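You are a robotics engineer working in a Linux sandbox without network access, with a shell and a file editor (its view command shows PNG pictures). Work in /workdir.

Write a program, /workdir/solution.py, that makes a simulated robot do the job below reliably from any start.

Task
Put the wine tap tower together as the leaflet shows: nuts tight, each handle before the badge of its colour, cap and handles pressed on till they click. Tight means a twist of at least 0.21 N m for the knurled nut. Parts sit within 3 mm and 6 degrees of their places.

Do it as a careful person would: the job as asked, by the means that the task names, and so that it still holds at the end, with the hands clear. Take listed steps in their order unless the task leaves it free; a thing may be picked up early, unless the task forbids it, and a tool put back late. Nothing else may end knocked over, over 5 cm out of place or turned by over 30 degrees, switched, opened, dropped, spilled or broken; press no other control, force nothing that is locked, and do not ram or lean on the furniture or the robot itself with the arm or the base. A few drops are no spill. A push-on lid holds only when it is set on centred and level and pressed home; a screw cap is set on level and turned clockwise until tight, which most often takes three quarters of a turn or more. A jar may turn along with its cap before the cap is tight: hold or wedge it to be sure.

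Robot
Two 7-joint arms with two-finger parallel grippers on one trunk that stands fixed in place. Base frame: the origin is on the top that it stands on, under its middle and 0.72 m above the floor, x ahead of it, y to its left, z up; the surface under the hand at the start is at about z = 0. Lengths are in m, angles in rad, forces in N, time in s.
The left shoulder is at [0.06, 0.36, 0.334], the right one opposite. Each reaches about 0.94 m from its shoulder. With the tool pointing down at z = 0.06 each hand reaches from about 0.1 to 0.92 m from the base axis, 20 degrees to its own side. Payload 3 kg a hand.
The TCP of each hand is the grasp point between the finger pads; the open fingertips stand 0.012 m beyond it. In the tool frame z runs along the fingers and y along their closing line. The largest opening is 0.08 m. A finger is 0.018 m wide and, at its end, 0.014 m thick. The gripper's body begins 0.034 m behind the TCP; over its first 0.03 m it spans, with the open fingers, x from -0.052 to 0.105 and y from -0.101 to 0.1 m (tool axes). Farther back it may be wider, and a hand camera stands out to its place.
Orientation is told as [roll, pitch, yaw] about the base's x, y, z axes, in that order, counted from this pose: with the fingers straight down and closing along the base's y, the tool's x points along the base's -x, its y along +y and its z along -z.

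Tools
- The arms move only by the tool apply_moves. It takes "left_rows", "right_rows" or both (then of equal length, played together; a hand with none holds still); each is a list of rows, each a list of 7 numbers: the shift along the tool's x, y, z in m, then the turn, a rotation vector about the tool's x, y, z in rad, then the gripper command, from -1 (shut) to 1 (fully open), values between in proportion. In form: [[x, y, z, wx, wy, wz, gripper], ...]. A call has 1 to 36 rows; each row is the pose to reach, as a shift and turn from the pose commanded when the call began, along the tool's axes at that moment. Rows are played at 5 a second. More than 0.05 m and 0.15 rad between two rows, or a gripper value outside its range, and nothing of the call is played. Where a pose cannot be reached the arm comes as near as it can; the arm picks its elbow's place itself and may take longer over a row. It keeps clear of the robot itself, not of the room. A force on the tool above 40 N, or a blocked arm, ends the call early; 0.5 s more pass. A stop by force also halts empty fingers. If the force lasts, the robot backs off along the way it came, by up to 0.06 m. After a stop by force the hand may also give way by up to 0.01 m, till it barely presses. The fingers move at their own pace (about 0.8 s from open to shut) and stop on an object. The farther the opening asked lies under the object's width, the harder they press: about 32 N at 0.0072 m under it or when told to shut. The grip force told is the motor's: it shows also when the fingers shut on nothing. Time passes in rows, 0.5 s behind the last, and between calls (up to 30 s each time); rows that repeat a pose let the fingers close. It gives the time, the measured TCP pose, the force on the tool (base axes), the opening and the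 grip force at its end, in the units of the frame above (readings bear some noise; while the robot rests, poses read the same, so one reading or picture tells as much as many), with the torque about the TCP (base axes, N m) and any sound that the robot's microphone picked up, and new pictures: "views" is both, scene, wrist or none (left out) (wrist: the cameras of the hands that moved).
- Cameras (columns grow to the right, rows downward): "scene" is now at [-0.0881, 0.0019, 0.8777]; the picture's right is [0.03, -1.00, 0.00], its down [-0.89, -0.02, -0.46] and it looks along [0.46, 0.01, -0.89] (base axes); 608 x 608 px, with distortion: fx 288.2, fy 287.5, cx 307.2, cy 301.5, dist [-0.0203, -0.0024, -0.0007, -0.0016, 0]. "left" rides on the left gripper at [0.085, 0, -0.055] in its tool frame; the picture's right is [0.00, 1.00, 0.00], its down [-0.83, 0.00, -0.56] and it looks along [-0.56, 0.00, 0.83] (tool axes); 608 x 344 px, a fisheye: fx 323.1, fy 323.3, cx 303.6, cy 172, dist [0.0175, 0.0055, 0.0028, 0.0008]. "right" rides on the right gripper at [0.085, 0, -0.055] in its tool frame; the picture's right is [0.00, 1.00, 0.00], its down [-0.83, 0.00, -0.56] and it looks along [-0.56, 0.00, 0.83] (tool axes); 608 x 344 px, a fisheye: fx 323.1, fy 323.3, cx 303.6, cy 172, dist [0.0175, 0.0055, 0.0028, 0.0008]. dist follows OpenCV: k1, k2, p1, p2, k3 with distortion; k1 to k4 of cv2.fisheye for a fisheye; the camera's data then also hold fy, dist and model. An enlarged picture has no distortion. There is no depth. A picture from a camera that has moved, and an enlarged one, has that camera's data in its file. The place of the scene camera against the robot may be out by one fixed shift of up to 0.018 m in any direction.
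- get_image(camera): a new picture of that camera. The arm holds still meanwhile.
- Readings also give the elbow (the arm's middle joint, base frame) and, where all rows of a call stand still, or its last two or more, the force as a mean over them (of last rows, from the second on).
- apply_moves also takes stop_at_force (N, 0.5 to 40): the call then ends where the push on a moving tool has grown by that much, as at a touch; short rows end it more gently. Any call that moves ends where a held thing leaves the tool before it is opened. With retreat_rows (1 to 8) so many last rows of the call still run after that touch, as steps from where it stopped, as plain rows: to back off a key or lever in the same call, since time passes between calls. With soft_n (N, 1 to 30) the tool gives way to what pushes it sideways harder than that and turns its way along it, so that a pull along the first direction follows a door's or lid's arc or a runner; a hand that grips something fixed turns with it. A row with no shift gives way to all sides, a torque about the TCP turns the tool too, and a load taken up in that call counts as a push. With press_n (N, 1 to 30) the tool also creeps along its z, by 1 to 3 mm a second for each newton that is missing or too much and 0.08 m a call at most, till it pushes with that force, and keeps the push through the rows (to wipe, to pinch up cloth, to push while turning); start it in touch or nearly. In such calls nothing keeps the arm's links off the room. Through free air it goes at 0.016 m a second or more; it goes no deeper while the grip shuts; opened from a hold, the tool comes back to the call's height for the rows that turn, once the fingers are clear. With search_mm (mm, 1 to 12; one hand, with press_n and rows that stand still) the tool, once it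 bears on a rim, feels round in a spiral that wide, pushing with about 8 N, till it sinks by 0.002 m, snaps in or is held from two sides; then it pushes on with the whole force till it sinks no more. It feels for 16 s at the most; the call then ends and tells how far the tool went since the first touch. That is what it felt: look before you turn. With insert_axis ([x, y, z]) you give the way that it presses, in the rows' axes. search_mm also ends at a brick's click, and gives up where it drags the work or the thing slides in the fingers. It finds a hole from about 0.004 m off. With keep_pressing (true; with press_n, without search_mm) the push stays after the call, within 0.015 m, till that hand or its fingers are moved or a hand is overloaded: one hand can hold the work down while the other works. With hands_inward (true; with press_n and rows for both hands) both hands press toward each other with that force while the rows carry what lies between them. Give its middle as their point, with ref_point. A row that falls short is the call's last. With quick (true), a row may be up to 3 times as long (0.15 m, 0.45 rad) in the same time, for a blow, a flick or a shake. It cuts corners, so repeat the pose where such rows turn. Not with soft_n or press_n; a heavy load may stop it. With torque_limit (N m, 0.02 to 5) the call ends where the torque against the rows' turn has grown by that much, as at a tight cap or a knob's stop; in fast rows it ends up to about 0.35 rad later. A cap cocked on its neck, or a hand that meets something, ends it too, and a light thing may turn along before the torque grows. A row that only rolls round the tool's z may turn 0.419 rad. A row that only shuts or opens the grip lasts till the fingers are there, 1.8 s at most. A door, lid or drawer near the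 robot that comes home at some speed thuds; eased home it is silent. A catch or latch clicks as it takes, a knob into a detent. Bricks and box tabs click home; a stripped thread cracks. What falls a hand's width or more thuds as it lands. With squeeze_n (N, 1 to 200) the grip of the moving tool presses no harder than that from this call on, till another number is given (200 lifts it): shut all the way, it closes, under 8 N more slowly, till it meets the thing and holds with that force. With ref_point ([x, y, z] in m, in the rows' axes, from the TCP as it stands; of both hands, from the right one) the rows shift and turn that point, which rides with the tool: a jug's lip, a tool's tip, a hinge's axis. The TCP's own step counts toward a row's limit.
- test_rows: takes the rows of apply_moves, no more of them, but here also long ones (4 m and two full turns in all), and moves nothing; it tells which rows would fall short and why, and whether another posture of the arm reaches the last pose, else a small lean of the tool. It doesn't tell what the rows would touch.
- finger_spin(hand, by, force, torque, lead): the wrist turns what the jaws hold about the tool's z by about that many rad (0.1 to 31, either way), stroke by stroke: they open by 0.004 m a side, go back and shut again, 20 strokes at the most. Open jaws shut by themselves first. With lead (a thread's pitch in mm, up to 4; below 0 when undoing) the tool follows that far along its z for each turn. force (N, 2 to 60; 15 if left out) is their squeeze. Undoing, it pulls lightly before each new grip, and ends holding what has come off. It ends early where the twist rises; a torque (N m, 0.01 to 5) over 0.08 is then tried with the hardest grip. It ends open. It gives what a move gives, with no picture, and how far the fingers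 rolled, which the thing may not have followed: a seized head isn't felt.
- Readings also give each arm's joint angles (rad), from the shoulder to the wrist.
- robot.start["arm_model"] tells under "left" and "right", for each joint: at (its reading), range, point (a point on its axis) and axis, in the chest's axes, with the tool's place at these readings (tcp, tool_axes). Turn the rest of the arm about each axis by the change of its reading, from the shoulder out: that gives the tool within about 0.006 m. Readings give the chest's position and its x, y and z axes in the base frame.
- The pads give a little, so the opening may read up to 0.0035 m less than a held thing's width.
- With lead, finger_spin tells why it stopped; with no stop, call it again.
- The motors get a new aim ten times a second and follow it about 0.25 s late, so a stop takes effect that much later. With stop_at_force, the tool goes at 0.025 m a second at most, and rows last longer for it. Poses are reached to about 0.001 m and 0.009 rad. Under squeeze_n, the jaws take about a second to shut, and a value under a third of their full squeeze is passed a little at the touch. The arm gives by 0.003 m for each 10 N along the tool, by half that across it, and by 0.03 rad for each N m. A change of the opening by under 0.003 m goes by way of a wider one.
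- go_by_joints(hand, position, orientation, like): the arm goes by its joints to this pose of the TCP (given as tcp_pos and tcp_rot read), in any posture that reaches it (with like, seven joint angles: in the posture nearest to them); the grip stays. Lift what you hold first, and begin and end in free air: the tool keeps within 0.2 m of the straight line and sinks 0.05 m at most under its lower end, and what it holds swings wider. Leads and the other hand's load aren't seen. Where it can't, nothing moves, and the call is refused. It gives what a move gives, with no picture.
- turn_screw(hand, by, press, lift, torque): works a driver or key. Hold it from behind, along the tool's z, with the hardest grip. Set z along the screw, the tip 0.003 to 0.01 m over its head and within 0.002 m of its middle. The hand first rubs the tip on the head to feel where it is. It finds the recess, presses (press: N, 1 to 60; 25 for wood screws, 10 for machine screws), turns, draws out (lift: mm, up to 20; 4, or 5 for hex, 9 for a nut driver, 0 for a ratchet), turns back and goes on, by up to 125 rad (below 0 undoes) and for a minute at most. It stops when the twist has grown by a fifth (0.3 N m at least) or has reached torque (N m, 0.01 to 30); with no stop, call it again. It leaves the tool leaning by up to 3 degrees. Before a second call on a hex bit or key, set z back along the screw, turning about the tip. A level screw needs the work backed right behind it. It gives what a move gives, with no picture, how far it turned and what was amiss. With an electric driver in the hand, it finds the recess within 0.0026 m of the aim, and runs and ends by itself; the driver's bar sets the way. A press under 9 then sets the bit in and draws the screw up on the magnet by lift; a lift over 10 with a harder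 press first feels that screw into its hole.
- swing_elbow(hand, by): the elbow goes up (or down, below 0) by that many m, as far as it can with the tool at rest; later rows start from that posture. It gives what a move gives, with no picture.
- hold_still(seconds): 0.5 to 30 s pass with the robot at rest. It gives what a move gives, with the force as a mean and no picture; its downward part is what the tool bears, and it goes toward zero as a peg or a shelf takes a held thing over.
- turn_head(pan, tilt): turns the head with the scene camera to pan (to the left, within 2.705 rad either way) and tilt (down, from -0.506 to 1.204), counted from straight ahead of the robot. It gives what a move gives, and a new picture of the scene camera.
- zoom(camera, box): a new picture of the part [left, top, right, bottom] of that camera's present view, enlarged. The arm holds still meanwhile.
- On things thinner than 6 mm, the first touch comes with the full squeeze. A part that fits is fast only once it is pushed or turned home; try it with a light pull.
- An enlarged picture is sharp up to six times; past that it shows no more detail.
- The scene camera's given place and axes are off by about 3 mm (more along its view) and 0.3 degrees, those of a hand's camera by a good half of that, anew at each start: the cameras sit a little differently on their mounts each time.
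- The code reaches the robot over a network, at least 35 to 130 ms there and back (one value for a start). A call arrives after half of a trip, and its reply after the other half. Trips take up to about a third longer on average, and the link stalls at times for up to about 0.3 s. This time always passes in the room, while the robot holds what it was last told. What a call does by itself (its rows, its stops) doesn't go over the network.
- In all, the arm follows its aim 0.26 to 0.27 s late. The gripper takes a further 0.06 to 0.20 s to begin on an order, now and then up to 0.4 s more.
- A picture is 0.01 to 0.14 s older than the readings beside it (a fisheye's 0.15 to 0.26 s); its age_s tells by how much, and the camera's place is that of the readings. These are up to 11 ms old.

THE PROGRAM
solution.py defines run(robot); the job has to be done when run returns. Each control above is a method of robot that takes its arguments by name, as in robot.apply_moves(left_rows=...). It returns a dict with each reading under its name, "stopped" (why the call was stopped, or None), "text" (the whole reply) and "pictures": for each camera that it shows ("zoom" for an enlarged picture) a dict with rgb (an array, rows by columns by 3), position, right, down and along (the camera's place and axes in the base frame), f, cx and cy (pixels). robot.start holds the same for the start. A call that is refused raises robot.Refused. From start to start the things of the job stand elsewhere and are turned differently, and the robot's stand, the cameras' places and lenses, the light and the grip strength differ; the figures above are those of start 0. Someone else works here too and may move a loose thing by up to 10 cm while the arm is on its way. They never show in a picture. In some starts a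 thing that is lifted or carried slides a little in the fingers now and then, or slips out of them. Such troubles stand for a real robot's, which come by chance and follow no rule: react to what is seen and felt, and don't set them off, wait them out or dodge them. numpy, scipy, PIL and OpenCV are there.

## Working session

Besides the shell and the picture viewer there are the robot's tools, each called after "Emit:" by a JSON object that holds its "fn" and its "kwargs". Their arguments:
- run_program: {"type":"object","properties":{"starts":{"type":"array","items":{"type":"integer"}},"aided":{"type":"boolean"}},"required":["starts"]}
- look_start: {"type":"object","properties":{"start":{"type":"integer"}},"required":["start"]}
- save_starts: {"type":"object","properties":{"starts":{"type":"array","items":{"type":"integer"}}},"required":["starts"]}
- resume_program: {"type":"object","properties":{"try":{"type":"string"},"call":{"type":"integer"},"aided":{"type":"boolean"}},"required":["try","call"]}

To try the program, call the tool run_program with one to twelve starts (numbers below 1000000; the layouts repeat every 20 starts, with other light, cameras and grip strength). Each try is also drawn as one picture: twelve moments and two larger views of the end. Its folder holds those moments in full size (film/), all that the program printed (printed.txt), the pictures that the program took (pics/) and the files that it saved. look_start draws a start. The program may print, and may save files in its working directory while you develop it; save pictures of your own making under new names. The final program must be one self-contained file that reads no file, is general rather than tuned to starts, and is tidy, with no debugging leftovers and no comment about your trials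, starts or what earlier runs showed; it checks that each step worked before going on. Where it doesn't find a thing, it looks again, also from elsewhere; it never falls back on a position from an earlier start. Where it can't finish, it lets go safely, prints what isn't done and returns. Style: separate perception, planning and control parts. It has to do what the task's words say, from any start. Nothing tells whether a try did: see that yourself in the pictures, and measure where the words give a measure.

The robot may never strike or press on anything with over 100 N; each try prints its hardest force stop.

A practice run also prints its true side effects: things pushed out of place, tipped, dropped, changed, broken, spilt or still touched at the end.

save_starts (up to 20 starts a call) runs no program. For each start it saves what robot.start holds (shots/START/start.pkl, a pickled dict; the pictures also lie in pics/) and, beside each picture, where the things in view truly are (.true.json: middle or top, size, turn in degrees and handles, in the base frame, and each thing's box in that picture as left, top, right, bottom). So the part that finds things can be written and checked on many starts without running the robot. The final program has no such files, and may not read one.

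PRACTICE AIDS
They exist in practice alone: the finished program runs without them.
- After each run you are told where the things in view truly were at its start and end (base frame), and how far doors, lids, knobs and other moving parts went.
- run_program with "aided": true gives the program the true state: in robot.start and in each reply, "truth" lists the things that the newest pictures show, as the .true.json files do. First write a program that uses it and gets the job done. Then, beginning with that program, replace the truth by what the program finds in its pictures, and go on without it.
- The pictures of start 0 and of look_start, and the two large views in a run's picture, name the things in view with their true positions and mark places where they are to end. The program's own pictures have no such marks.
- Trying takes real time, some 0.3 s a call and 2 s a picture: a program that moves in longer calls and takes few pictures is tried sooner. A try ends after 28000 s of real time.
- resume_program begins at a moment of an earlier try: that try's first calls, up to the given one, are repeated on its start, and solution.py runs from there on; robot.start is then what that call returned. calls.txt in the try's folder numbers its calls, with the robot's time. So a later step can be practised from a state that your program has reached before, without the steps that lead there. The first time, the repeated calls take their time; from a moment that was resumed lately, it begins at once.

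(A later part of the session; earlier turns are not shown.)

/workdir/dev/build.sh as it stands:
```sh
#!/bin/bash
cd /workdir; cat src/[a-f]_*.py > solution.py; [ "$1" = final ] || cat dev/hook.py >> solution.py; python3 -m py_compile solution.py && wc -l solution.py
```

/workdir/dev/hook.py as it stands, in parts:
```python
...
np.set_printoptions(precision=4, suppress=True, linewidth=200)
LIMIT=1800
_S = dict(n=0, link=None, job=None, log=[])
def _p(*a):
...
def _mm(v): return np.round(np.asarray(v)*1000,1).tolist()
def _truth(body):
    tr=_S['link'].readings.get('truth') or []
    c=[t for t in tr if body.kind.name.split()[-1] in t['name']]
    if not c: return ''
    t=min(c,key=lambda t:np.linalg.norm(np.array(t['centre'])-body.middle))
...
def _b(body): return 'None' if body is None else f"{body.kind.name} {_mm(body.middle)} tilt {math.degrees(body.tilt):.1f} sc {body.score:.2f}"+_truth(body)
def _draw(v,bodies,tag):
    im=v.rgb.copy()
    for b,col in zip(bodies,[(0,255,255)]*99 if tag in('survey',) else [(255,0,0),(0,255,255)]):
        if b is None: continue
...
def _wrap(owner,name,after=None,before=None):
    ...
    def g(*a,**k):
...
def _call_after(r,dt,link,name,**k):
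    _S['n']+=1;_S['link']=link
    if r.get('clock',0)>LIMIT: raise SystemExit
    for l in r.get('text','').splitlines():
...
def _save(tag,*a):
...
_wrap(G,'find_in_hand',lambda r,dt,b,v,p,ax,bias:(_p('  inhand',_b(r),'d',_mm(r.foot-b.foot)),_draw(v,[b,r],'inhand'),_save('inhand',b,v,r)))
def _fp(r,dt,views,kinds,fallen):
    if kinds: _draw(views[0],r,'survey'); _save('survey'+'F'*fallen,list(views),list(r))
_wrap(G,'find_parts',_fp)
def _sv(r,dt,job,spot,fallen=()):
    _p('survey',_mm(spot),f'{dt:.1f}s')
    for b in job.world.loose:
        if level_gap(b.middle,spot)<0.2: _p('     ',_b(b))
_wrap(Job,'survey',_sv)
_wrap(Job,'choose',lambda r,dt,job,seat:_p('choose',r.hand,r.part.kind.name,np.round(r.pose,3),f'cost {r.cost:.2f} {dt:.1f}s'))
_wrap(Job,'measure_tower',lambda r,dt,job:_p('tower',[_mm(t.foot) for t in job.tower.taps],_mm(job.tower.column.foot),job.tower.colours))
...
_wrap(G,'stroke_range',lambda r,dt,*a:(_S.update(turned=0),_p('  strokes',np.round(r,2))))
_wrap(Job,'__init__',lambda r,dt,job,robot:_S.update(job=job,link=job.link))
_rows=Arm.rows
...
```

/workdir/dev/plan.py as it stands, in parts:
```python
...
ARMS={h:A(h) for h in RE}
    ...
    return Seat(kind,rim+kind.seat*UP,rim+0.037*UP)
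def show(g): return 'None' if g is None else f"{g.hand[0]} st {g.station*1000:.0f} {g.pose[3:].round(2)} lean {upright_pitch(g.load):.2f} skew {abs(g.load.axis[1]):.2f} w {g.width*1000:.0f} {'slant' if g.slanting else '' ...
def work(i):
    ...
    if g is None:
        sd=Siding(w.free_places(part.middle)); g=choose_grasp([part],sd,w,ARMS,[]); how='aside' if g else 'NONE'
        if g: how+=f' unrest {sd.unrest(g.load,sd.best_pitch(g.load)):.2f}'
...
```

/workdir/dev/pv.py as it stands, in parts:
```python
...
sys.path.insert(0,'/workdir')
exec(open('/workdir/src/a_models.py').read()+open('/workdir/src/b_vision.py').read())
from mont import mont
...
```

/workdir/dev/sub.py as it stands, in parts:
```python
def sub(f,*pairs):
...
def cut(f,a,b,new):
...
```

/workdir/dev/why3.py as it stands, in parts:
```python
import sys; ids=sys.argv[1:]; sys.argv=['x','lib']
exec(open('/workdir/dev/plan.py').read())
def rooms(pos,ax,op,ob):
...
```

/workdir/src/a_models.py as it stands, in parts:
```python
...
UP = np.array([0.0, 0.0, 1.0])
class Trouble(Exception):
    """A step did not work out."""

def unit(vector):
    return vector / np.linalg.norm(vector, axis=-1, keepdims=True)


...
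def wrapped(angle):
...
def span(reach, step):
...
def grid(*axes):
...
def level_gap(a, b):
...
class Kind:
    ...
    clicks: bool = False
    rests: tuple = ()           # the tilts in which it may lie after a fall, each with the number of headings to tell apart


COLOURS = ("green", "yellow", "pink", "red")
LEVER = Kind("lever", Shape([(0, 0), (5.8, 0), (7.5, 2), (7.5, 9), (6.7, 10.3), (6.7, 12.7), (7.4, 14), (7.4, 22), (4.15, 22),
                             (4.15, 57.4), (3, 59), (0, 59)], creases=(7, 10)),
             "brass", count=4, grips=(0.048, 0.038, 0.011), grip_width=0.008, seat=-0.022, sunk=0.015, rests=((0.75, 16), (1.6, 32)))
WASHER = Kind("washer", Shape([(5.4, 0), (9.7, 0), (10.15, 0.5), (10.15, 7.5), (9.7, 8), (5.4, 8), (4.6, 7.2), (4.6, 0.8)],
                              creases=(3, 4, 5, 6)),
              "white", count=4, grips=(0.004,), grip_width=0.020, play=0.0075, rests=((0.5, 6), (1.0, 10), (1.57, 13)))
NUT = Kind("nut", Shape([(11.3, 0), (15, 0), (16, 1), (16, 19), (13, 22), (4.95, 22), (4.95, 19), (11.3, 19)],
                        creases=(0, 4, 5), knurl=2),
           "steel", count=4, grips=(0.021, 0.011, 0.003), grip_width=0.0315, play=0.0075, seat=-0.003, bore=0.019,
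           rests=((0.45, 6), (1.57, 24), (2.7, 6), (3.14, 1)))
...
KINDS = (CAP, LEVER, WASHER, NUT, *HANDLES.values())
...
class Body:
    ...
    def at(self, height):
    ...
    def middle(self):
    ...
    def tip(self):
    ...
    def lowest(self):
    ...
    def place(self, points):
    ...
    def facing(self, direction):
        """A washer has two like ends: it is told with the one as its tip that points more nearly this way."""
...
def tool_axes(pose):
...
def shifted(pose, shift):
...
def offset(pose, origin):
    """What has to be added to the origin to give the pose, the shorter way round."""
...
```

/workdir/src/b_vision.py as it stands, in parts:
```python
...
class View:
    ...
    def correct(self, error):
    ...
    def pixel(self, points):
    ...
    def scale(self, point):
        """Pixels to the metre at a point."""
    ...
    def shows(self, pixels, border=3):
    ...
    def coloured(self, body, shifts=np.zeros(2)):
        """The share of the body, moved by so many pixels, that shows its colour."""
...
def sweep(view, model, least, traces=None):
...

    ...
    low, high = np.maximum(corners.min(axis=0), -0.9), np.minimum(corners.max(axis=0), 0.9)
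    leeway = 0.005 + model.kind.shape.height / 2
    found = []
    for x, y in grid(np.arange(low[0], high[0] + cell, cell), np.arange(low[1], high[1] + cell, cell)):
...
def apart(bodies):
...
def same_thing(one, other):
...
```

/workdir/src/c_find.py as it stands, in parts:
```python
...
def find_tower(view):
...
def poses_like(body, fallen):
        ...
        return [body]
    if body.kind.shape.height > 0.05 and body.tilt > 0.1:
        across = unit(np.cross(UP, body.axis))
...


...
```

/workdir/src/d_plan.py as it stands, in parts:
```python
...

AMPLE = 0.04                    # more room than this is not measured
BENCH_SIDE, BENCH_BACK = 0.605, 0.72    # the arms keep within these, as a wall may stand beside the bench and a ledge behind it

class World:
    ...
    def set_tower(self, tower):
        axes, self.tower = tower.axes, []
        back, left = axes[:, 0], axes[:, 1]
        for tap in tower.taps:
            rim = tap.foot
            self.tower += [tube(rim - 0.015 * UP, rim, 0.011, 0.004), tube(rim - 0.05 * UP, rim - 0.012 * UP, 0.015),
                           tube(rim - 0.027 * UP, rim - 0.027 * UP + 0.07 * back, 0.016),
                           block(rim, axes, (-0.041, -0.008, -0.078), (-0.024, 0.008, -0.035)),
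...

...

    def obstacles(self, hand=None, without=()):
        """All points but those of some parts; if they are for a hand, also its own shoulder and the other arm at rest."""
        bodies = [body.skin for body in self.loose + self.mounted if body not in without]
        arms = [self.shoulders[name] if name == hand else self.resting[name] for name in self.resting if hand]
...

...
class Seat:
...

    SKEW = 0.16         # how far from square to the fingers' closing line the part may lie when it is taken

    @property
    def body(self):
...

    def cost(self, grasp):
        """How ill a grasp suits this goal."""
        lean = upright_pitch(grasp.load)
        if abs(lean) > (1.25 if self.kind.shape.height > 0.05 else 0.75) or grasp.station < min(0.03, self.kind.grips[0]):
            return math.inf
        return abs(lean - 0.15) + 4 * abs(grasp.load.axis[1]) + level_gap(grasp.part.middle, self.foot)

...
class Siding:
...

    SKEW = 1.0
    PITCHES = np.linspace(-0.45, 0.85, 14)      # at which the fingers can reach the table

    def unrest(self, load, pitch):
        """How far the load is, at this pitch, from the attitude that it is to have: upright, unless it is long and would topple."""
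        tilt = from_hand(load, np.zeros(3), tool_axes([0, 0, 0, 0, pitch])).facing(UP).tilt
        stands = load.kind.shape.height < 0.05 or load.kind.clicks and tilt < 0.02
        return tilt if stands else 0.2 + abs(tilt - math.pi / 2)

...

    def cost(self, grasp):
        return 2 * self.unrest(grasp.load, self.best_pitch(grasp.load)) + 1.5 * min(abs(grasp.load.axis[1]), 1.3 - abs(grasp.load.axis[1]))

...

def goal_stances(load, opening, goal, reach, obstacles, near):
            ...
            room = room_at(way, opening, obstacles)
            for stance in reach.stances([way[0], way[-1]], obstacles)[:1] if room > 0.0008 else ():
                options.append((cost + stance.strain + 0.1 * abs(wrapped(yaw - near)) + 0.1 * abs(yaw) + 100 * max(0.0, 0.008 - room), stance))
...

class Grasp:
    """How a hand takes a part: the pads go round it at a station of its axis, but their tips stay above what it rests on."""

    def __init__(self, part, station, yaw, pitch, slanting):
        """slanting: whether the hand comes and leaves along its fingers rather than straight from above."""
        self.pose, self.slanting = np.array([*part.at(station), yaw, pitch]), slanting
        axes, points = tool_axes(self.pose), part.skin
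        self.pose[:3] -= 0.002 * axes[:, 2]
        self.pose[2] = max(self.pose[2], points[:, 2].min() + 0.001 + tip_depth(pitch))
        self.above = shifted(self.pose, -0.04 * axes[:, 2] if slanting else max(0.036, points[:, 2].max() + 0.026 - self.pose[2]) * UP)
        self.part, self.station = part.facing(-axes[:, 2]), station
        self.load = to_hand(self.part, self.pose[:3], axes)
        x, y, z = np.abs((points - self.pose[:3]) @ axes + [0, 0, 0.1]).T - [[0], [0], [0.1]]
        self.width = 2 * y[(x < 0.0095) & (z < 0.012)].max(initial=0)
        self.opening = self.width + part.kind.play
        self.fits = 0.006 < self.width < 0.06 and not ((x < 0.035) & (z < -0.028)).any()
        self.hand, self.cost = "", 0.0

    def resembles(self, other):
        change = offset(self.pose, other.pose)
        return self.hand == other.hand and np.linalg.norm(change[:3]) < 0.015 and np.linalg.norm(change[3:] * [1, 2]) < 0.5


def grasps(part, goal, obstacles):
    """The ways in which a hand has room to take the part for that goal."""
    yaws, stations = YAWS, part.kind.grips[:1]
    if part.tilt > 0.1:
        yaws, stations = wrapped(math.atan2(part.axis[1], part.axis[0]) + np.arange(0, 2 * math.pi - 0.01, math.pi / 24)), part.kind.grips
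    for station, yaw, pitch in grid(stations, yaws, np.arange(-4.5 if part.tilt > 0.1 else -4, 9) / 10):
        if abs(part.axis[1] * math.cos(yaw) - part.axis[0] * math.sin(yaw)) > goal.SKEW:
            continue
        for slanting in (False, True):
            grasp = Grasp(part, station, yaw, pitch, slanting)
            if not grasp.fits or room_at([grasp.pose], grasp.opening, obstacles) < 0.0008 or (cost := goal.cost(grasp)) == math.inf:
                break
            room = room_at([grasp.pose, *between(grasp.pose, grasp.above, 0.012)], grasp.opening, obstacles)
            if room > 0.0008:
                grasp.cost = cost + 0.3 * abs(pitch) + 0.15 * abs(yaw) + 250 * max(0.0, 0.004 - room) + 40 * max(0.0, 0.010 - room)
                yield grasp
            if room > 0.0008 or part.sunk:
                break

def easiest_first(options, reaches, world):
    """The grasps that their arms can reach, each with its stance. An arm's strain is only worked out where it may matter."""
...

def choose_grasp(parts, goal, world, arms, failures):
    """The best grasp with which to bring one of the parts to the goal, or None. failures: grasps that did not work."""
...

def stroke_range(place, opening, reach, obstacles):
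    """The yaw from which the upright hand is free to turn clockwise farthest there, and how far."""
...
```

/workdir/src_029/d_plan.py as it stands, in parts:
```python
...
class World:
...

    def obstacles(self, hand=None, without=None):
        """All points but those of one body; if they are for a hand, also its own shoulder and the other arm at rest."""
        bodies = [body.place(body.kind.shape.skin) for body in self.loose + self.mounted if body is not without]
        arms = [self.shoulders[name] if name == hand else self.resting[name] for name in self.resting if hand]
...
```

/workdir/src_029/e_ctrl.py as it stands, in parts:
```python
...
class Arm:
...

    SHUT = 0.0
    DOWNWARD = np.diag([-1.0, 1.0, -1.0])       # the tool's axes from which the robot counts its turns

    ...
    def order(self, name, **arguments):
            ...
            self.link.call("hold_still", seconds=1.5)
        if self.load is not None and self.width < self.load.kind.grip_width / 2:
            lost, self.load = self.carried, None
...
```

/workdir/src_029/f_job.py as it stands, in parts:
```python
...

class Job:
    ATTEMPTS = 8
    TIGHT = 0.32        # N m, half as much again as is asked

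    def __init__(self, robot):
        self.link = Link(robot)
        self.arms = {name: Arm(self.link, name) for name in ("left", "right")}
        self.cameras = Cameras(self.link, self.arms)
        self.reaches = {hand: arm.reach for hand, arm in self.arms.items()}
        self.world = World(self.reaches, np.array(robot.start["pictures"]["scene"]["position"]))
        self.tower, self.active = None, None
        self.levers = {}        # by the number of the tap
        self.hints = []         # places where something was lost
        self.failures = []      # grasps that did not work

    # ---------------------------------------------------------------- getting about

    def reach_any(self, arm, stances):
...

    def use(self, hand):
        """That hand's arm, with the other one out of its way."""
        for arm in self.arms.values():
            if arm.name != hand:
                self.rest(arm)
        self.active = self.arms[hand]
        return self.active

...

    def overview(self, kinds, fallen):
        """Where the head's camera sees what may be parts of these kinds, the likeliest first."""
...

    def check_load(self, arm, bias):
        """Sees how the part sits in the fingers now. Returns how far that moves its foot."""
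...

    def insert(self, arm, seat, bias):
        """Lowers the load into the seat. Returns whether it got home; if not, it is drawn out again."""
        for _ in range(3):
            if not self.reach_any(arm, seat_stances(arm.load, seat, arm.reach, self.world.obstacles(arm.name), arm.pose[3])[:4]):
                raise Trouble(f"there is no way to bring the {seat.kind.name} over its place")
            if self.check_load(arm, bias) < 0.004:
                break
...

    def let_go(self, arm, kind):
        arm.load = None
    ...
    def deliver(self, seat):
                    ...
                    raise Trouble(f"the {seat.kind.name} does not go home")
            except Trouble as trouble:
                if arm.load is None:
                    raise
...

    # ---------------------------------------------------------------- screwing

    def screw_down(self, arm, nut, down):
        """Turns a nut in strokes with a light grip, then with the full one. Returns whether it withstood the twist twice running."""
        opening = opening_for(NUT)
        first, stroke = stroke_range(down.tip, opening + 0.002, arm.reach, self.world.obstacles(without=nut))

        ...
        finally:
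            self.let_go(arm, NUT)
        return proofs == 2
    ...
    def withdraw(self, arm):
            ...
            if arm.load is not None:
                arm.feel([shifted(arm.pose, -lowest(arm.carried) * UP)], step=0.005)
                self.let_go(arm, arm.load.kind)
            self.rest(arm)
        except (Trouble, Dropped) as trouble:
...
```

```bash
cd /workdir && python3 - <<'EOF'
exec(open('dev/sub.py').read())
cut('src/d_plan.py','class Grasp:','def easiest_first','''class Grasp:
    """How a hand takes a part: the pads go round it at a station of its axis, but their tips stay above what it rests on."""

    def __init__(self, part, station, yaw, pitch, cramped, slanting):
        """cramped: with the fingers opened less, and not so deep. slanting: coming along the fingers rather than from above."""
        self.part, self.station, self.cramped, self.slanting = part, station, cramped, slanting
        self.pose = np.array([*part.at(station), yaw, pitch])
        axes, points = tool_axes(self.pose), part.skin
        self.pose[:3] -= 0.002 * axes[:, 2]
        self.pose[2] = max(self.pose[2], points[:, 2].min() + 0.001 + tip_depth(pitch)) + 0.0025 * cramped
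        self.above = shifted(self.pose, -0.04 * axes[:, 2] if slanting else max(0.036, points[:, 2].max() + 0.026 - self.pose[2]) * UP)
        self.load = to_hand(part.facing(-axes[:, 2]), self.pose[:3], axes)
        self.skew = abs(self.load.axis[1])
        x, y, z = ((points - self.pose[:3]) @ axes).T
        self.width = 2 * np.abs(y[(np.abs(x) < 0.0095) & (z < 0.012)]).max(initial=0)
        self.opening = self.width + (0.005 if cramped else part.kind.play)
        self.fits = 0.006 < self.width < 0.05 and not ((np.abs(x) < 0.035) & (z < -0.028)).any()
        self.hand, self.cost = "", 0.0

    def adapted(self, part):
        """The same grasp for the part as it is now known to lie."""
        swing = math.atan2(*part.axis[1::-1]) - math.atan2(*self.part.axis[1::-1]) if abs(part.axis[2]) < 0.8 else 0.0
        return Grasp(part, self.station, wrapped(self.pose[3] + swing), self.pose[4], self.cramped, self.slanting)

    def resembles(self, other):
        change = offset(self.pose, other.pose)
        return self.hand == other.hand and np.linalg.norm(change[:3]) < 0.015 and np.linalg.norm(change[3:] * [1, 2]) < 0.5


def grasps(part, goal, obstacles, thorough):
    """The ways in which a hand has room to take the part for that goal; if the search is thorough, also cramped ones."""
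    obstacles = cKDTree(obstacles.data[obstacles.query_ball_point(part.middle, 0.26)])
    yaws, pitches, stations = YAWS, np.arange(-4, 9) / 10, part.kind.grips[:1]
    if part.tilt > 0.1 or thorough:
        yaws = wrapped(math.atan2(part.axis[1], part.axis[0]) + np.linspace(0, 2 * math.pi, 64 if thorough else 48, endpoint=False))
        pitches, stations = np.arange(-0.5, 1.01, 0.05) if thorough else np.arange(-0.45, 0.9, 0.1), part.kind.grips
    for station, yaw, pitch, cramped in grid(stations, yaws, pitches, range(1 + thorough)):
        for slanting in (False, True) if abs(np.cross(part.axis, [math.cos(yaw), math.sin(yaw), 0])[2]) < goal.skew(part.kind) else ():
            grasp = Grasp(part, station, yaw, pitch, cramped, slanting)
            if not grasp.fits or room_at([grasp.pose], grasp.opening, obstacles) < SNUG or (cost := goal.cost(grasp)) == math.inf:
                break
            room = room_at([grasp.pose, *between(grasp.pose, grasp.above, 0.012)], grasp.opening, obstacles)
            if room > SNUG:
                grasp.cost = (cost + 0.3 * abs(pitch) + 0.15 * abs(yaw) + 0.7 * cramped + 250 * max(0.0, 0.004 - room)
                              + 40 * max(0.0, 0.010 - room))
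                yield grasp
            if room > SNUG or part.sunk:
                break


''')
cut('src/d_plan.py','def choose_grasp','def stroke_range','''def choose_grasp(parts, goal, world, arms, failures, thorough=False):
    """The best grasp with which to bring one of the parts to the goal, or None. failures: grasps that did not work."""
    options, rejected = [], []
    for part in parts:
        for grasp in grasps(part, goal, world.obstacles(without=part), thorough):
            for hand, arm in arms.items():
                option = copy(grasp)
                option.hand = hand
                option.cost += (2 * level_gap(part.middle, arm.reach.shoulder) + 4 * max(0.0, 0.85 - part.score)
                                + 2 * sum(map(option.resembles, failures)))
                options.append(option)
    for grasp, stance in easiest_first(options, {hand: arm.reach for hand, arm in arms.items()}, world):
        if sum(map(grasp.resembles, rejected)) < 3:
            arm, others = arms[grasp.hand], world.obstacles(grasp.hand, without=grasp.part)
            empty, laden = Router(arm.reach, grasp.opening, world.obstacles(grasp.hand)), Router(arm.reach, grasp.width, others, grasp.load)
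            ends = goal_stances(grasp.load, grasp.opening, goal, arm.reach, others, grasp.pose[3])[:2]
            if any(laden.route(stance, end) for end in ends) and empty.route(arm.stance, stance):
                return grasp
            rejected.append(grasp)
        if len(rejected) > 30:
            break
    return None


def clearing_grasp(part, siding, world, arms, failures):
    """A grasp with which to bring the part to the siding or, failing that, a neighbour that may be in its way; or None."""
    neighbours = [other for other in world.loose if other is not part and level_gap(other.middle, part.middle) < 0.13]
    neighbours.sort(key=lambda other: level_gap(other.middle, part.middle) - other.tip[2])
    for mover, thorough in [(part, False), *((other, False) for other in neighbours), (part, True)]:
        grasp = choose_grasp([mover], siding, world, arms, failures, thorough)
        if grasp is not None:
            return grasp
    return None


''')
sub('src/d_plan.py',
('AMPLE = 0.04                    # more room than this is not measured\nBENCH_SIDE, BENCH_BACK = 0.605, 0.72    # the',
 'SNUG, AMPLE = 0.0008, 0.04              # the least room that will do, and the most that is measured\nBENCH_SIDE, BENCH_BACK = 0.605, 0.72    # the'),
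('if room > 0.0008 else ()','if room > SNUG else ()'),
('''    def obstacles(self, hand=None, without=()):
        """All points but those of some parts;''','''    def obstacles(self, hand=None, without=None):
        """All points but those of one body;'''),('if body not in without]','if body is not without]'),
('''    SKEW = 0.16         # how far from square to the fingers' closing line the part may lie when it is taken

''',''),
('''    def cost(self, grasp):
        """How ill''','''    @staticmethod
    def skew(_kind):
        """How far from square to the fingers' closing line a part may lie when it is taken for this goal."""
        return 0.16

    def cost(self, grasp):
        """How ill'''),
('4 * abs(grasp.load.axis[1]) + level','4 * grasp.skew + level'),
('    SKEW = 1.0\n',''),
('''    def unrest(self, load, pitch):
        """How far''','''    @staticmethod
    def skew(kind):
        return 0.7 if kind.long else 1.1

    @staticmethod
    def unrest(load, pitch):
        """How far'''),
('stands = load.kind.shape.height < 0.05 or load.kind.clicks and tilt < 0.02','stands = not load.kind.long or load.kind.clicks and tilt < 0.02'),
('1.5 * min(abs(grasp.load.axis[1]), 1.3 - abs(grasp.load.axis[1]))','2 * min(grasp.skew, 1.3 - grasp.skew)'),
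('(1.25 if self.kind.shape.height > 0.05 else 0.75)','(1.25 if self.kind.long else 0.75)'),
)
sub('src/a_models.py',('''each with the number of headings to tell apart
''','''each with the number of headings to tell apart

    @property
    def long(self):
        return self.shape.height > 4 * self.shape.radius
'''))
sub('src/c_find.py',('if body.kind.shape.height > 0.05 and body.tilt','if body.kind.long and body.tilt'))
sub('src/b_vision.py',('    leeway = 0.005 + model.kind.shape.height / 2\n','    leeway = model.kind.leeway\n'))
sub('src/a_models.py',('''        return self.shape.height > 4 * self.shape.radius
''','''        return self.shape.height > 4 * self.shape.radius

    @property
    def leeway(self):
        """How far from its middle a part may show in a picture of the table."""
        return 0.005 + self.shape.height / 2
'''))
sub('src/e_ctrl.py',('self.width < self.load.kind.grip_width / 2:','self.width < self.EMPTY:'),
('    SHUT = 0.0\n','    SHUT, EMPTY = 0.0, 0.004                    # the opening that is asked to hold a part, and the one below which none is held\n'))
cut('src/f_job.py','class Job:','    # ---------------------------------------------------------------- getting about','''class Job:
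    ATTEMPTS = 14
    TIGHT = 0.32        # N m, half as much again as is asked

    def __init__(self, robot):
        self.link = Link(robot)
        self.arms = {name: Arm(self.link, name) for name in ("left", "right")}
        self.cameras = Cameras(self.link, self.arms)
        self.world = World({hand: arm.reach for hand, arm in self.arms.items()}, np.array(robot.start["pictures"]["scene"]["position"]))
        self.tower, self.active = None, None
        self.levers = {}        # by the number of the tap
        self.pictures = []      # of the table as it was last known
        self.hints = []         # places where something may have changed since
        self.mirages = []       # parts that were not there when the hand came
        self.failures = []      # grasps that did not work

''')
sub('src/f_job.py',
('''    def use(self, hand):''','''    def rest_both(self):
        for arm in self.arms.values():
            self.rest(arm)

    def use(self, hand):'''),
('''        for arm in self.arms.values():
            self.rest(arm)
        rough = self.find_tower()
        self.world.set_tower(rough)
''','''        self.rest_both()
        rough = self.find_tower()
        self.world.set_tower(rough)
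        room = self.cameras.view("scene", rough.column.foot * [1, 1, 0], 0.75)
        self.world.set_leaflet(*find_leaflet(room))
'''),
('''        self.tower = tower

''','''        self.tower = tower
        self.cameras.shift_head(rough, tower)
        room.correct(self.cameras.errors["scene"])
        self.world.set_leaflet(*find_leaflet(room))

'''))
cut('src/f_job.py','    def overview(self','    def check_load','''    def round_tower(self, backs, lefts):
        """Places on the table, told from the tower's foot."""
        return self.tower.column.foot * [1, 1, 0] + grid(backs, lefts, [0]) @ self.tower.axes.T

    def look_twice(self, spot, radius):
        """Two pictures of a spot from different places, if the nearer hand can get them."""
        arm = self.use(self.nearest_hand(spot))
        spot, views = spot * [1, 1, 0] + 0.02 * UP, []
        for pose in vantages(spot, self.world.obstacles(), self.cameras.lenses[arm.name][1]):
            if (not views or np.linalg.norm(pose[:3] - arm.position) > 0.09) and self.reach(arm, pose):
                arm.set_fingers(0.08)
                views.append(self.look(arm, spot, radius))
            if len(views) == 2:
                return views
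        return None

    def survey(self, circles, traces=None):
        """Looks at the parts within these circles. Kinds of which some are missing are also looked for on their sides."""
        def covered(part, views):
            return part.middle[2] < 0.12 and all(view.shows(view.pixel(part.middle), 1.3 * part.kind.shape.radius * view.scale(part.middle))
                                                 for view in views)

        def unchanged(part):
            return traces is not None and traces.query(part.middle[:2])[0] > part.kind.leeway

        def note(found, views):
            self.world.note([part for part in found if covered(part, views) and sum(same_thing(part, other) for other in self.mirages) < 2])

        pairs = [views for circle in circles if (views := self.look_twice(*circle))]
        lost = self.world.missing()
        self.world.loose = [part for part in self.world.loose if unchanged(part) or not any(covered(part, views) for views in pairs)]
        for views in pairs:
            note(find_parts(views, [kind for kind in KINDS if self.world.spare(kind)]), views)
        lost = {*lost, *self.world.missing()} if self.pictures else ()
        for views in pairs:
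            note(find_parts(views, lost, True, traces), views)

    def take_stock(self):
        """Finds the parts on their trays: roughly with the head's camera, then with those of the hands."""
        self.rest_both()
        sightings = [body.middle for body in apart([body for spot in self.round_tower([-0.1], [0.34, -0.34, 0.0])
                                                    for body in candidates(self.cameras.view("scene", spot, 0.2), KINDS, False, 0.72)])]
        spots = []
        while sightings:
            group = [place for place in sightings if level_gap(place, sightings[0]) < 0.25]
            spots.append((np.min(group, axis=0) + np.max(group, axis=0)) / 2)
            sightings = [place for place in sightings[1:] if level_gap(place, spots[-1]) > 0.125]
        self.survey([(spot, self.WIDE) for spot in spots])
        if self.world.missing():
            self.survey([(spot + [0.04, 0, 0], self.WIDE) for spot in spots])
        self.world.add_holders(self.tower)

    def picture_table(self):
        self.rest_both()
        self.pictures = [self.cameras.view("scene", spot, 0.4) for spot in self.round_tower([-0.1], [0.25, -0.35])]

    def review(self):
        """Finds out what has become of the parts since the table was last pictured."""
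        before, hints, self.hints = self.pictures, self.hints, []
        self.picture_table()
        points = np.concatenate([*map(changes, before, self.pictures), *(hint + grid(span(0.02, 0.005), span(0.02, 0.005), [0]) for hint in hints)])
        points = points[(np.abs(points[:, 1]) < BENCH_SIDE + 0.02) & (points[:, 0] < BENCH_BACK + 0.02) & (points[:, 0] > 0)] * [1, 1, 0]
        if len(points):
            self.survey(patches(points)[:6], cKDTree(points[:, :2]))
        if hints and self.world.missing():
            self.survey([(hints[-1], self.WIDE)])

    def search(self, kind, spots):
        """Goes on looking all over the table for a part of this kind, until one is known."""
        while not self.world.parts(kind):
            if not spots:
                raise Hopeless(f"no {kind.name} is to be found")
            self.survey([(spots.pop(0), self.WIDE)])

    # ---------------------------------------------------------------- moving one part

    def confirm(self, arm, part):
        """The part as the hand sees it from just above, provided that the plan for it still holds."""
        seen = find_again(part, self.look_at(arm, part, 0.012))
        self.world.loose.remove(part)
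        if seen is None:
            self.hints.append(part.middle)
            self.mirages.append(part)
            raise Trouble(f"the {part.kind.name} is no longer where it was")
        if np.linalg.norm((seen.middle - part.middle) * [1, 1, 0.6]) > 0.003 or seen.axis @ part.axis < 0.96:
            self.world.loose.append(seen.facing(UP))
            raise Trouble(f"the {part.kind.name} lies otherwise than it seemed to")
        return seen

    def close_on(self, arm, grasp):
        """Goes round the part from just above it, shuts the fingers and lifts it."""
        pose, name = grasp.pose.copy(), grasp.part.kind.name
        if arm.feel([pose], step=0.004):
            if arm.position[2] > pose[2] + 0.0025:
                raise Trouble(f"the fingers met something on their way round the {name}")
            pose[2] = arm.position[2] + 0.001
        arm.settle(pose)
        load = to_hand(grasp.part.facing(-arm.axes[:, 2]), arm.position, arm.axes)
        arm.set_fingers(Arm.SHUT, squeeze_n=200)
        if arm.width < Arm.EMPTY + 0.001 or grasp.skew < 0.2 and abs(arm.width - grasp.width) > 0.0035:
            raise Trouble(f"the fingers did not close on the {name}")
        axis = unit(load.axis * [1, 0, 1]) if grasp.skew < 0.75 else load.axis
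        arm.load = replace(load, foot=load.at(grasp.station) * [1, 0, 1] - grasp.station * axis, axis=axis)
        if arm.feel([grasp.above], step=0.005, force=15):
            raise Trouble(f"the {name} is stuck")

    def pick(self, plan):
        """Takes up a part. Returns the arm that holds it, and the opening at which its fingers are clear of it."""
        arm = self.use(plan.hand)
        self.failures.append(plan)
        arm.set_fingers(plan.opening)
        self.go(arm, plan.above, plan.pose)
        if not arm.can_reach(plan.pose):
            raise Trouble(f"the {arm.name} arm cannot come down to the {plan.part.kind.name}")
        grasp = plan.adapted(self.confirm(arm, plan.part))
        self.hints.append(grasp.part.middle)
        if abs(grasp.opening - plan.opening) > 0.001:
            arm.set_fingers(grasp.opening)
        opening = arm.opening
        arm.settle(grasp.above)
        try:
            self.close_on(arm, grasp)
        except Trouble:
            self.let_go(arm, opening, grasp.above)
            raise
        self.hints.pop()
        return arm, opening

    def bring(self, arm, opening, goal):
        """Carries the load to just over a seat or a siding."""
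        if not self.reach_any(arm, goal_stances(arm.load, opening, goal, arm.reach, self.world.obstacles(arm.name), arm.pose[3])[:5]):
            raise Trouble(f"there is no way to bring the {arm.load.kind.name} over its place")

''')
sub('src/f_job.py',
('    TIGHT = 0.32 ','    WIDE = 0.17         # the radius of a picture that takes in a whole tray\n    TIGHT = 0.32 '),
('def insert(self, arm, seat, bias):','def insert(self, arm, opening, seat, bias):'),
('''            if not self.reach_any(arm, seat_stances(arm.load, seat, arm.reach, self.world.obstacles(arm.name), arm.pose[3])[:4]):
                raise Trouble(f"there is no way to bring the {seat.kind.name} over its place")
''','''            self.bring(arm, opening, seat)
'''),
('''        opening = opening_for(NUT)
''','''        opening = NUT.grip_width + NUT.play
'''),('self.let_go(arm, NUT)','self.let_go(arm, opening)'),
('''                arm.feel([shifted(arm.pose, -lowest(arm.carried) * UP)], step=0.005)
                self.let_go(arm, arm.load.kind)
''','''                self.set_down(arm, arm.width + arm.load.kind.play)
'''),
('''        except Trouble as trouble:
            print(f"stopped''','''        except (Trouble, Hopeless) as trouble:
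            print(f"stopped'''),
)
cut('src/f_job.py','    def let_go(self','    # ---------------------------------------------------------------- screwing','''    def let_go(self, arm, opening, clear=None):
        """Opens the fingers, and takes the hand to a pose that is clear of the part, or else straight up."""
        arm.load = None
        arm.set_fingers(opening)
        arm.move(shifted(arm.pose, 0.05 * UP) if clear is None else clear)

    def set_down(self, arm, opening):
        """Lowers the load until it or the hand rests on something, and lets go."""
        arm.feel([shifted(arm.pose, -(arm.carried.lowest + 0.004) * UP)], step=0.004)
        self.hints.append(arm.carried.middle)
        self.let_go(arm, opening)

    def set_aside(self, arm, opening):
        self.bring(arm, opening, Siding(self.world.free_places(arm.position)))
        self.set_down(arm, opening)

    def make_way(self, parts):
        """Moves one of these parts, which no hand can use as they lie, or else what is in its way, to a free place."""
        for part in parts:
            grasp = clearing_grasp(part, Siding(self.world.free_places(part.middle)), self.world, self.arms, self.failures)
            if grasp is not None:
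                print(f"  the {grasp.part.kind.name} is moved to a free place first")
                self.set_aside(*self.pick(grasp))
                self.failures.pop()
                return
        if all(part.score > 0.85 for part in parts):
            raise Hopeless(f"no hand can get at the {parts[0].kind.name}")
        self.mirages += parts
        self.hints += [part.middle for part in parts]
        self.world.loose = [part for part in self.world.loose if part not in parts]

    def deliver(self, seat):
        """Takes a part to the seat, or does what has to come first. Returns whether a part was let go or lost at the seat."""
        parts = list(filter(seat.holds, self.world.parts(seat.kind))) or self.world.parts(seat.kind)
        grasp = choose_grasp(parts, seat, self.world, self.arms, self.failures)
        try:
            if grasp is None:
                self.make_way(parts)
                return False
            arm, opening = self.pick(grasp)
            try:
                if not any(self.insert(arm, opening, seat, bias) for bias in (0.3, 0.12, 0.0)):
                    raise Trouble(f"the {seat.kind.name} does not go home")
            except Trouble as trouble:
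                print(f"  {trouble}")
                self.set_aside(arm, opening)
                return False
        except Dropped as drop:
            print(f"  {drop}")
            self.active.set_fingers(drop.part.kind.grip_width + drop.part.kind.play)
            self.link.call("hold_still", seconds=3)
            return level_gap(drop.part.middle, seat.foot) < 0.03
        self.failures.pop()
        self.let_go(arm, opening)
        return True

    def inspect(self, body):
        """The part at or over that place on the tower, looked for from several sides; None if it is not there."""
        arm, seen = self.active, None
        for yaw in (None, 0.0, 0.9, -0.9):
            if yaw is not None and not self.reach(arm, np.array([*(body.tip + 0.06 * UP), yaw, 0.25])):
                continue
            view = self.look_at(arm, body, 0.018)
            fit = find_mounted(body, view)
            if fit.score > SEEN + 0.05 * (body.kind is WASHER) and view.coloured(fit) > 0.2:
                if in_place(fit, body):
                    return fit
                seen = fit if fit.foot[2] > body.foot[2] else seen
        return seen

    def mount(self, seat):
        """Brings a part to its seat, trying again after mishaps. Returns it as it then sits."""
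        spots = list(self.round_tower([0.15, -0.08, -0.3], [0.0, -0.25, 0.25, -0.48, 0.48]))
        self.mirages.clear()
        self.picture_table()
        for attempt in range(self.ATTEMPTS):
            try:
                if attempt:
                    self.review()
                self.search(seat.kind, spots)
                self.link.sounds.clear()
                seen = self.inspect(seat.body) if self.deliver(seat) else None
                if seen is not None and in_place(seen, seat.body) and (self.clicked() or not seat.kind.clicks):
                    self.world.mounted.append(seen)
                    return seen
                self.world.loose += [seen] * (seen is not None)
            except Trouble as trouble:
                print(f"  {trouble}")
                if self.active.load is not None:
                    raise
        raise Hopeless(f"the {seat.kind.name} could not be put on")

''')
sub('src/a_models.py',('''def unit(vector)''','''class Hopeless(Exception):
    """A step cannot be done, and trying again is of no use."""


def unit(vector)'''))
# hook
sub('dev/hook.py',
("def _fp(r,dt,views,kinds,fallen):\n    if kinds: _draw(views[0],r,'survey'); _save('survey'+'F'*fallen,list(views),list(r))",
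 "def _fp(r,dt,views,kinds,fallen=False,traces=None):\n    if kinds and (fallen or not _S['job'].pictures):\n        _S['k']=_S.get('k',0)+1; tag='survey'+'F'*fallen+str(_S['k']); _draw(views[0],r,tag); _save(tag,list(views),list(r),[k.name for k in kinds],None if traces is None else traces.data,_S.get('seen',[]))\n        if fallen: _p('   fallen',[k.name for k in kinds],f'{dt:.0f}s',[_b(b) for b in r])"),
("if tag in('survey',) else","if tag.startswith('survey') else"),
("def _sv(r,dt,job,spot,fallen=()):\n    _p('survey',_mm(spot),f'{dt:.1f}s')\n    for b in job.world.loose:\n        if level_gap(b.middle,spot)<0.2: _p('     ',_b(b))\n_wrap(Job,'survey',_sv)",
 "def _sv0(job,circles,traces=None): _S['old']=list(job.world.loose); _S['seen']=[]; _p('survey',[(_mm(c[:2]),round(float(r),2)) for c,r in circles])\ndef _sv(r,dt,job,circles,traces=None):\n    for b in job.world.loose:\n        if not any(o.kind is b.kind and np.linalg.norm(o.middle-b.middle)<0.003 for o in _S['old']): _p('    +',_b(b))\n    _p('    missing',[k.name for k in job.world.missing()],f'{dt:.0f}s')\n_wrap(Job,'survey',_sv,_sv0)"),
("_wrap(Job,'choose',lambda r,dt,job,seat:_p('choose',r.hand,r.part.kind.name,np.round(r.pose,3),f'cost {r.cost:.2f} {dt:.1f}s'))",
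 "_wrap(G,'choose_grasp',lambda r,dt,parts,goal,*a:_p('choose',type(goal).__name__,parts[0].kind.name,r and f'{r.hand} {np.round(r.pose,3)} st {r.station} lean {upright_pitch(r.load):.2f} skew {r.skew:.2f} cr {r.cramped} sl {r.slanting} cost {r.cost:.2f}',f'{dt:.1f}s'))\n_wrap(G,'find_leaflet',lambda r,dt,v:(_p('leaflet',_mm(r[0]),round(math.atan2(-r[1][0,1],r[1][1,1]),2),f'{dt:.0f}s'),_S.update(room=v)))"),
("    tr=_S['link'].readings.get('truth') or []\n    c=[t for t in tr if body","    tr=_S['link'].readings.get('truth') or []\n    tr=tr+[t for t in _S.get('seen',[]) if all(level_gap(t['centre'],u['centre'])>0.003 for u in tr)]\n    c=[t for t in tr if body"),
("    if r.get('clock',0)>LIMIT","    if name=='zoom' and k['camera']!='scene': _S['seen']=(_S.get('seen',[])+(r.get('truth') or []))[-60:]\n    if r.get('clock',0)>LIMIT"),
("_wrap(Job,'__init__',","_wrap(Job,'picture_table',lambda *a:_S.update(seen=[]))\n_wrap(Job,'__init__',"),
("LIMIT=1800","LIMIT=4000"),
)
sub('dev/plan.py',("sd=Siding(w.free_places(part.middle)); g=choose_grasp([part],sd,w,ARMS,[]); how='aside' if g else 'NONE'","sd=Siding(w.free_places(part.middle)); g=clearing_grasp(part,sd,w,ARMS,[]); how='NONE' if g is None else 'aside' if g.part is part else 'neighbour'"),
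("{'slant' if g.slanting else ''}","{'slant' if g.slanting else ''}{' cramped' if g.cramped else ''}"))
EOF
bash dev/build.sh; python3 -m pyflakes solution.py 2>&1 | head; export OMP_NUM_THREADS=1 OPENBLAS_NUM_THREADS=1; time python3 dev/plan.py | grep -v "aside unrest 0.2" | cut -c1-150
```

```text
2168 solution.py
python3.13: No module named pyflakes
0.0 cap aside unrest 0.41 [ 0.405 -0.258  0.039] 23 108 r st 35 [-0.86  0.85] lean 1.23 skew 0.15 w 26  c 2.6 2
0.9 handle NONE [ 0.356 -0.028  0.053] 0 0 None 32
3.7 handle NONE [ 0.432 -0.018  0.011] 86 -21 None 13
6.9 handle NONE [ 0.313 -0.019  0.024] 86 98 None 14
7.9 handle NONE [ 0.407 -0.062  0.011] 86 -105 None 13
5.4 lever NONE [0.463 0.623 0.007] 90 154 None 4
7.4 lever NONE [0.338 0.125 0.02 ] 90 88 None 16
10.8 lever NONE [0.381 0.211 0.007] 90 -98 None 15
4.1 lever neighbour unrest 0.00 [0.297 0.385 0.015] 90 12 l st 4 [-0.4  0.7] lean 0.70 skew 0.00 w 20  c 0.9 5
4.4 lever neighbour unrest 0.00 [0.381 0.388 0.007] 90 97 l st 4 [0.2 0.5] lean 0.50 skew 0.00 w 20  c 0.9 5
9.1 lever neighbour unrest 0.00 [0.368 0.237 0.017] 68 -66 l st 4 [0.4 0.5] lean 0.50 skew 0.00 w 20  c 1.2 6
12.1 lever neighbour unrest 0.00 [0.266 0.375 0.015] 90 -176 l st 4 [1.4 0.6] lean 0.60 skew 0.00 w 20  c 1.2 8
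12.4 lever neighbour unrest 0.00 [0.42  0.272 0.026] 39 20 l st 4 [0.2 0.3] lean 0.30 skew 0.00 w 20  c 1.1 7
3.6 nut aside unrest 0.47 [ 0.302 -0.192  0.024] 90 175 l st 3 [3.05 0.65] lean -0.92 skew 0.00 w 32 slant c 3.0 8
9.6 nut aside unrest 0.57 [ 0.231 -0.217  0.024] 90 -161 l st 3 [ 0.33 -0.15] lean 1.42 skew 0.00 w 32  c 2.5 10
1.3 nut aside unrest 0.78 [ 0.266 -0.153  0.016] 90 -89 l st 11 [1.72 0.05] lean 1.62 skew 0.13 w 34  c 4.2 13
3.8 nut aside unrest 1.84 [ 0.255 -0.277  0.019] 180 -34 l st 3 [-1.52 -0.45] lean 2.69 skew 0.00 w 32  c 5.6 8
10.6 nut aside unrest 1.86 [ 0.289 -0.156  0.016] 157 -93 l st 3 [ 0.08 -0.35] lean 2.74 skew 0.39 w 42 slant c 6.8 8
4.3 nut aside unrest 1.94 [ 0.259 -0.057  0.023] 180 0 l st 3 [-0.13 -0.35] lean 2.79 skew 0.00 w 32 slant c 5.0 19
6.6 nut aside unrest 1.94 [ 0.269 -0.406  0.011] 180 7 r st 3 [-0.92  0.75] lean -2.39 skew 0.00 w 32  c 4.8 11
3.3 nut neighbour unrest 0.00 [ 0.304 -0.225  0.023] 90 -121 r st 65 [0.8 0.3] lean 0.30 skew 0.00 w 25  c 0.8 14
5.6 nut neighbour unrest 0.00 [ 0.298 -0.35   0.019] 0 0 r st 65 [-0.8  0.5] lean 0.50 skew 0.00 w 25  c 0.8 19
9.3 nut neighbour unrest 0.00 [ 0.294 -0.349  0.024] 90 -126 r st 65 [-0.8  0.5] lean 0.50 skew 0.00 w 25  c 0.8 15
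10.3 nut neighbour unrest 0.00 [ 0.303 -0.277  0.023] 90 31 r st 65 [0.8 0.4] lean 0.40 skew 0.00 w 25  c 0.9 13
0.2 washer NONE [0.348 0.119 0.017] 0 0 None 14
1.2 washer NONE [0.359 0.251 0.004] 0 0 None 14
2.8 washer NONE [0.295 0.071 0.022] 90 61 None 14
3.2 washer NONE [0.382 0.044 0.009] 7 115 None 13
5.5 washer NONE [0.301 0.158 0.022] 90 -56 None 11
6.2 washer NONE [0.35  0.057 0.017] 0 0 None 13
10.2 washer NONE [0.331 0.243 0.004] 0 0 None 9
11.5 washer NONE [0.542 0.255 0.007] 0 172 None 5
2.2 washer aside unrest 0.37 [0.305 0.373 0.018] 90 -40 l st 4 [ 2.71 -0.45] lean 1.12 skew 0.26 w 21  c 2.9 4
9.2 washer aside unrest 0.37 [0.195 0.382 0.01 ] 90 61 l st 4 [1.06 0.75] lean -0.82 skew 0.00 w 20  c 2.2 3
0.5 washer aside unrest 0.47 [0.43  0.273 0.01 ] 90 -57 l st 4 [-0.99 -0.25] lean 1.32 skew 0.00 w 20  c 2.2 4
6.8 washer aside unrest 1.35 [0.276 0.333 0.018] 90 -128 l st 4 [-0.4   0.55] lean -1.02 skew 0.97 w 13  c 5.0 2
Counter({('handle', 'aside'): 11, ('nut', 'direct'): 10, ('washer', 'NONE'): 8, ('cap', 'direct'): 8, ('lever', 'aside'): 8, ('washer', 'direct'): 8, 
real	4m51.493s
user	8m54.294s
sys	0m39.623s
```

```bash
cd /workdir; ls; wc -l src/*.py dev/hook.py; cat dev/build.sh; ls runs | tail -8
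```

```text
__pycache__
dev
mont.py
pics
runs
shots
solution.py
src
src_029
start0
   319 src/a_models.py
   266 src/b_vision.py
   246 src/c_find.py
   557 src/d_plan.py
   152 src/e_ctrl.py
   518 src/f_job.py
   110 dev/hook.py
  2168 total
#!/bin/bash
cd /workdir; cat src/[a-f]_*.py > solution.py; [ "$1" = final ] || cat dev/hook.py >> solution.py; python3 -m py_compile solution.py && wc -l solution.py
031_start2
031_start3
031_start4
031_start5
031_start6
031_start7
031_start9
032_start1
```

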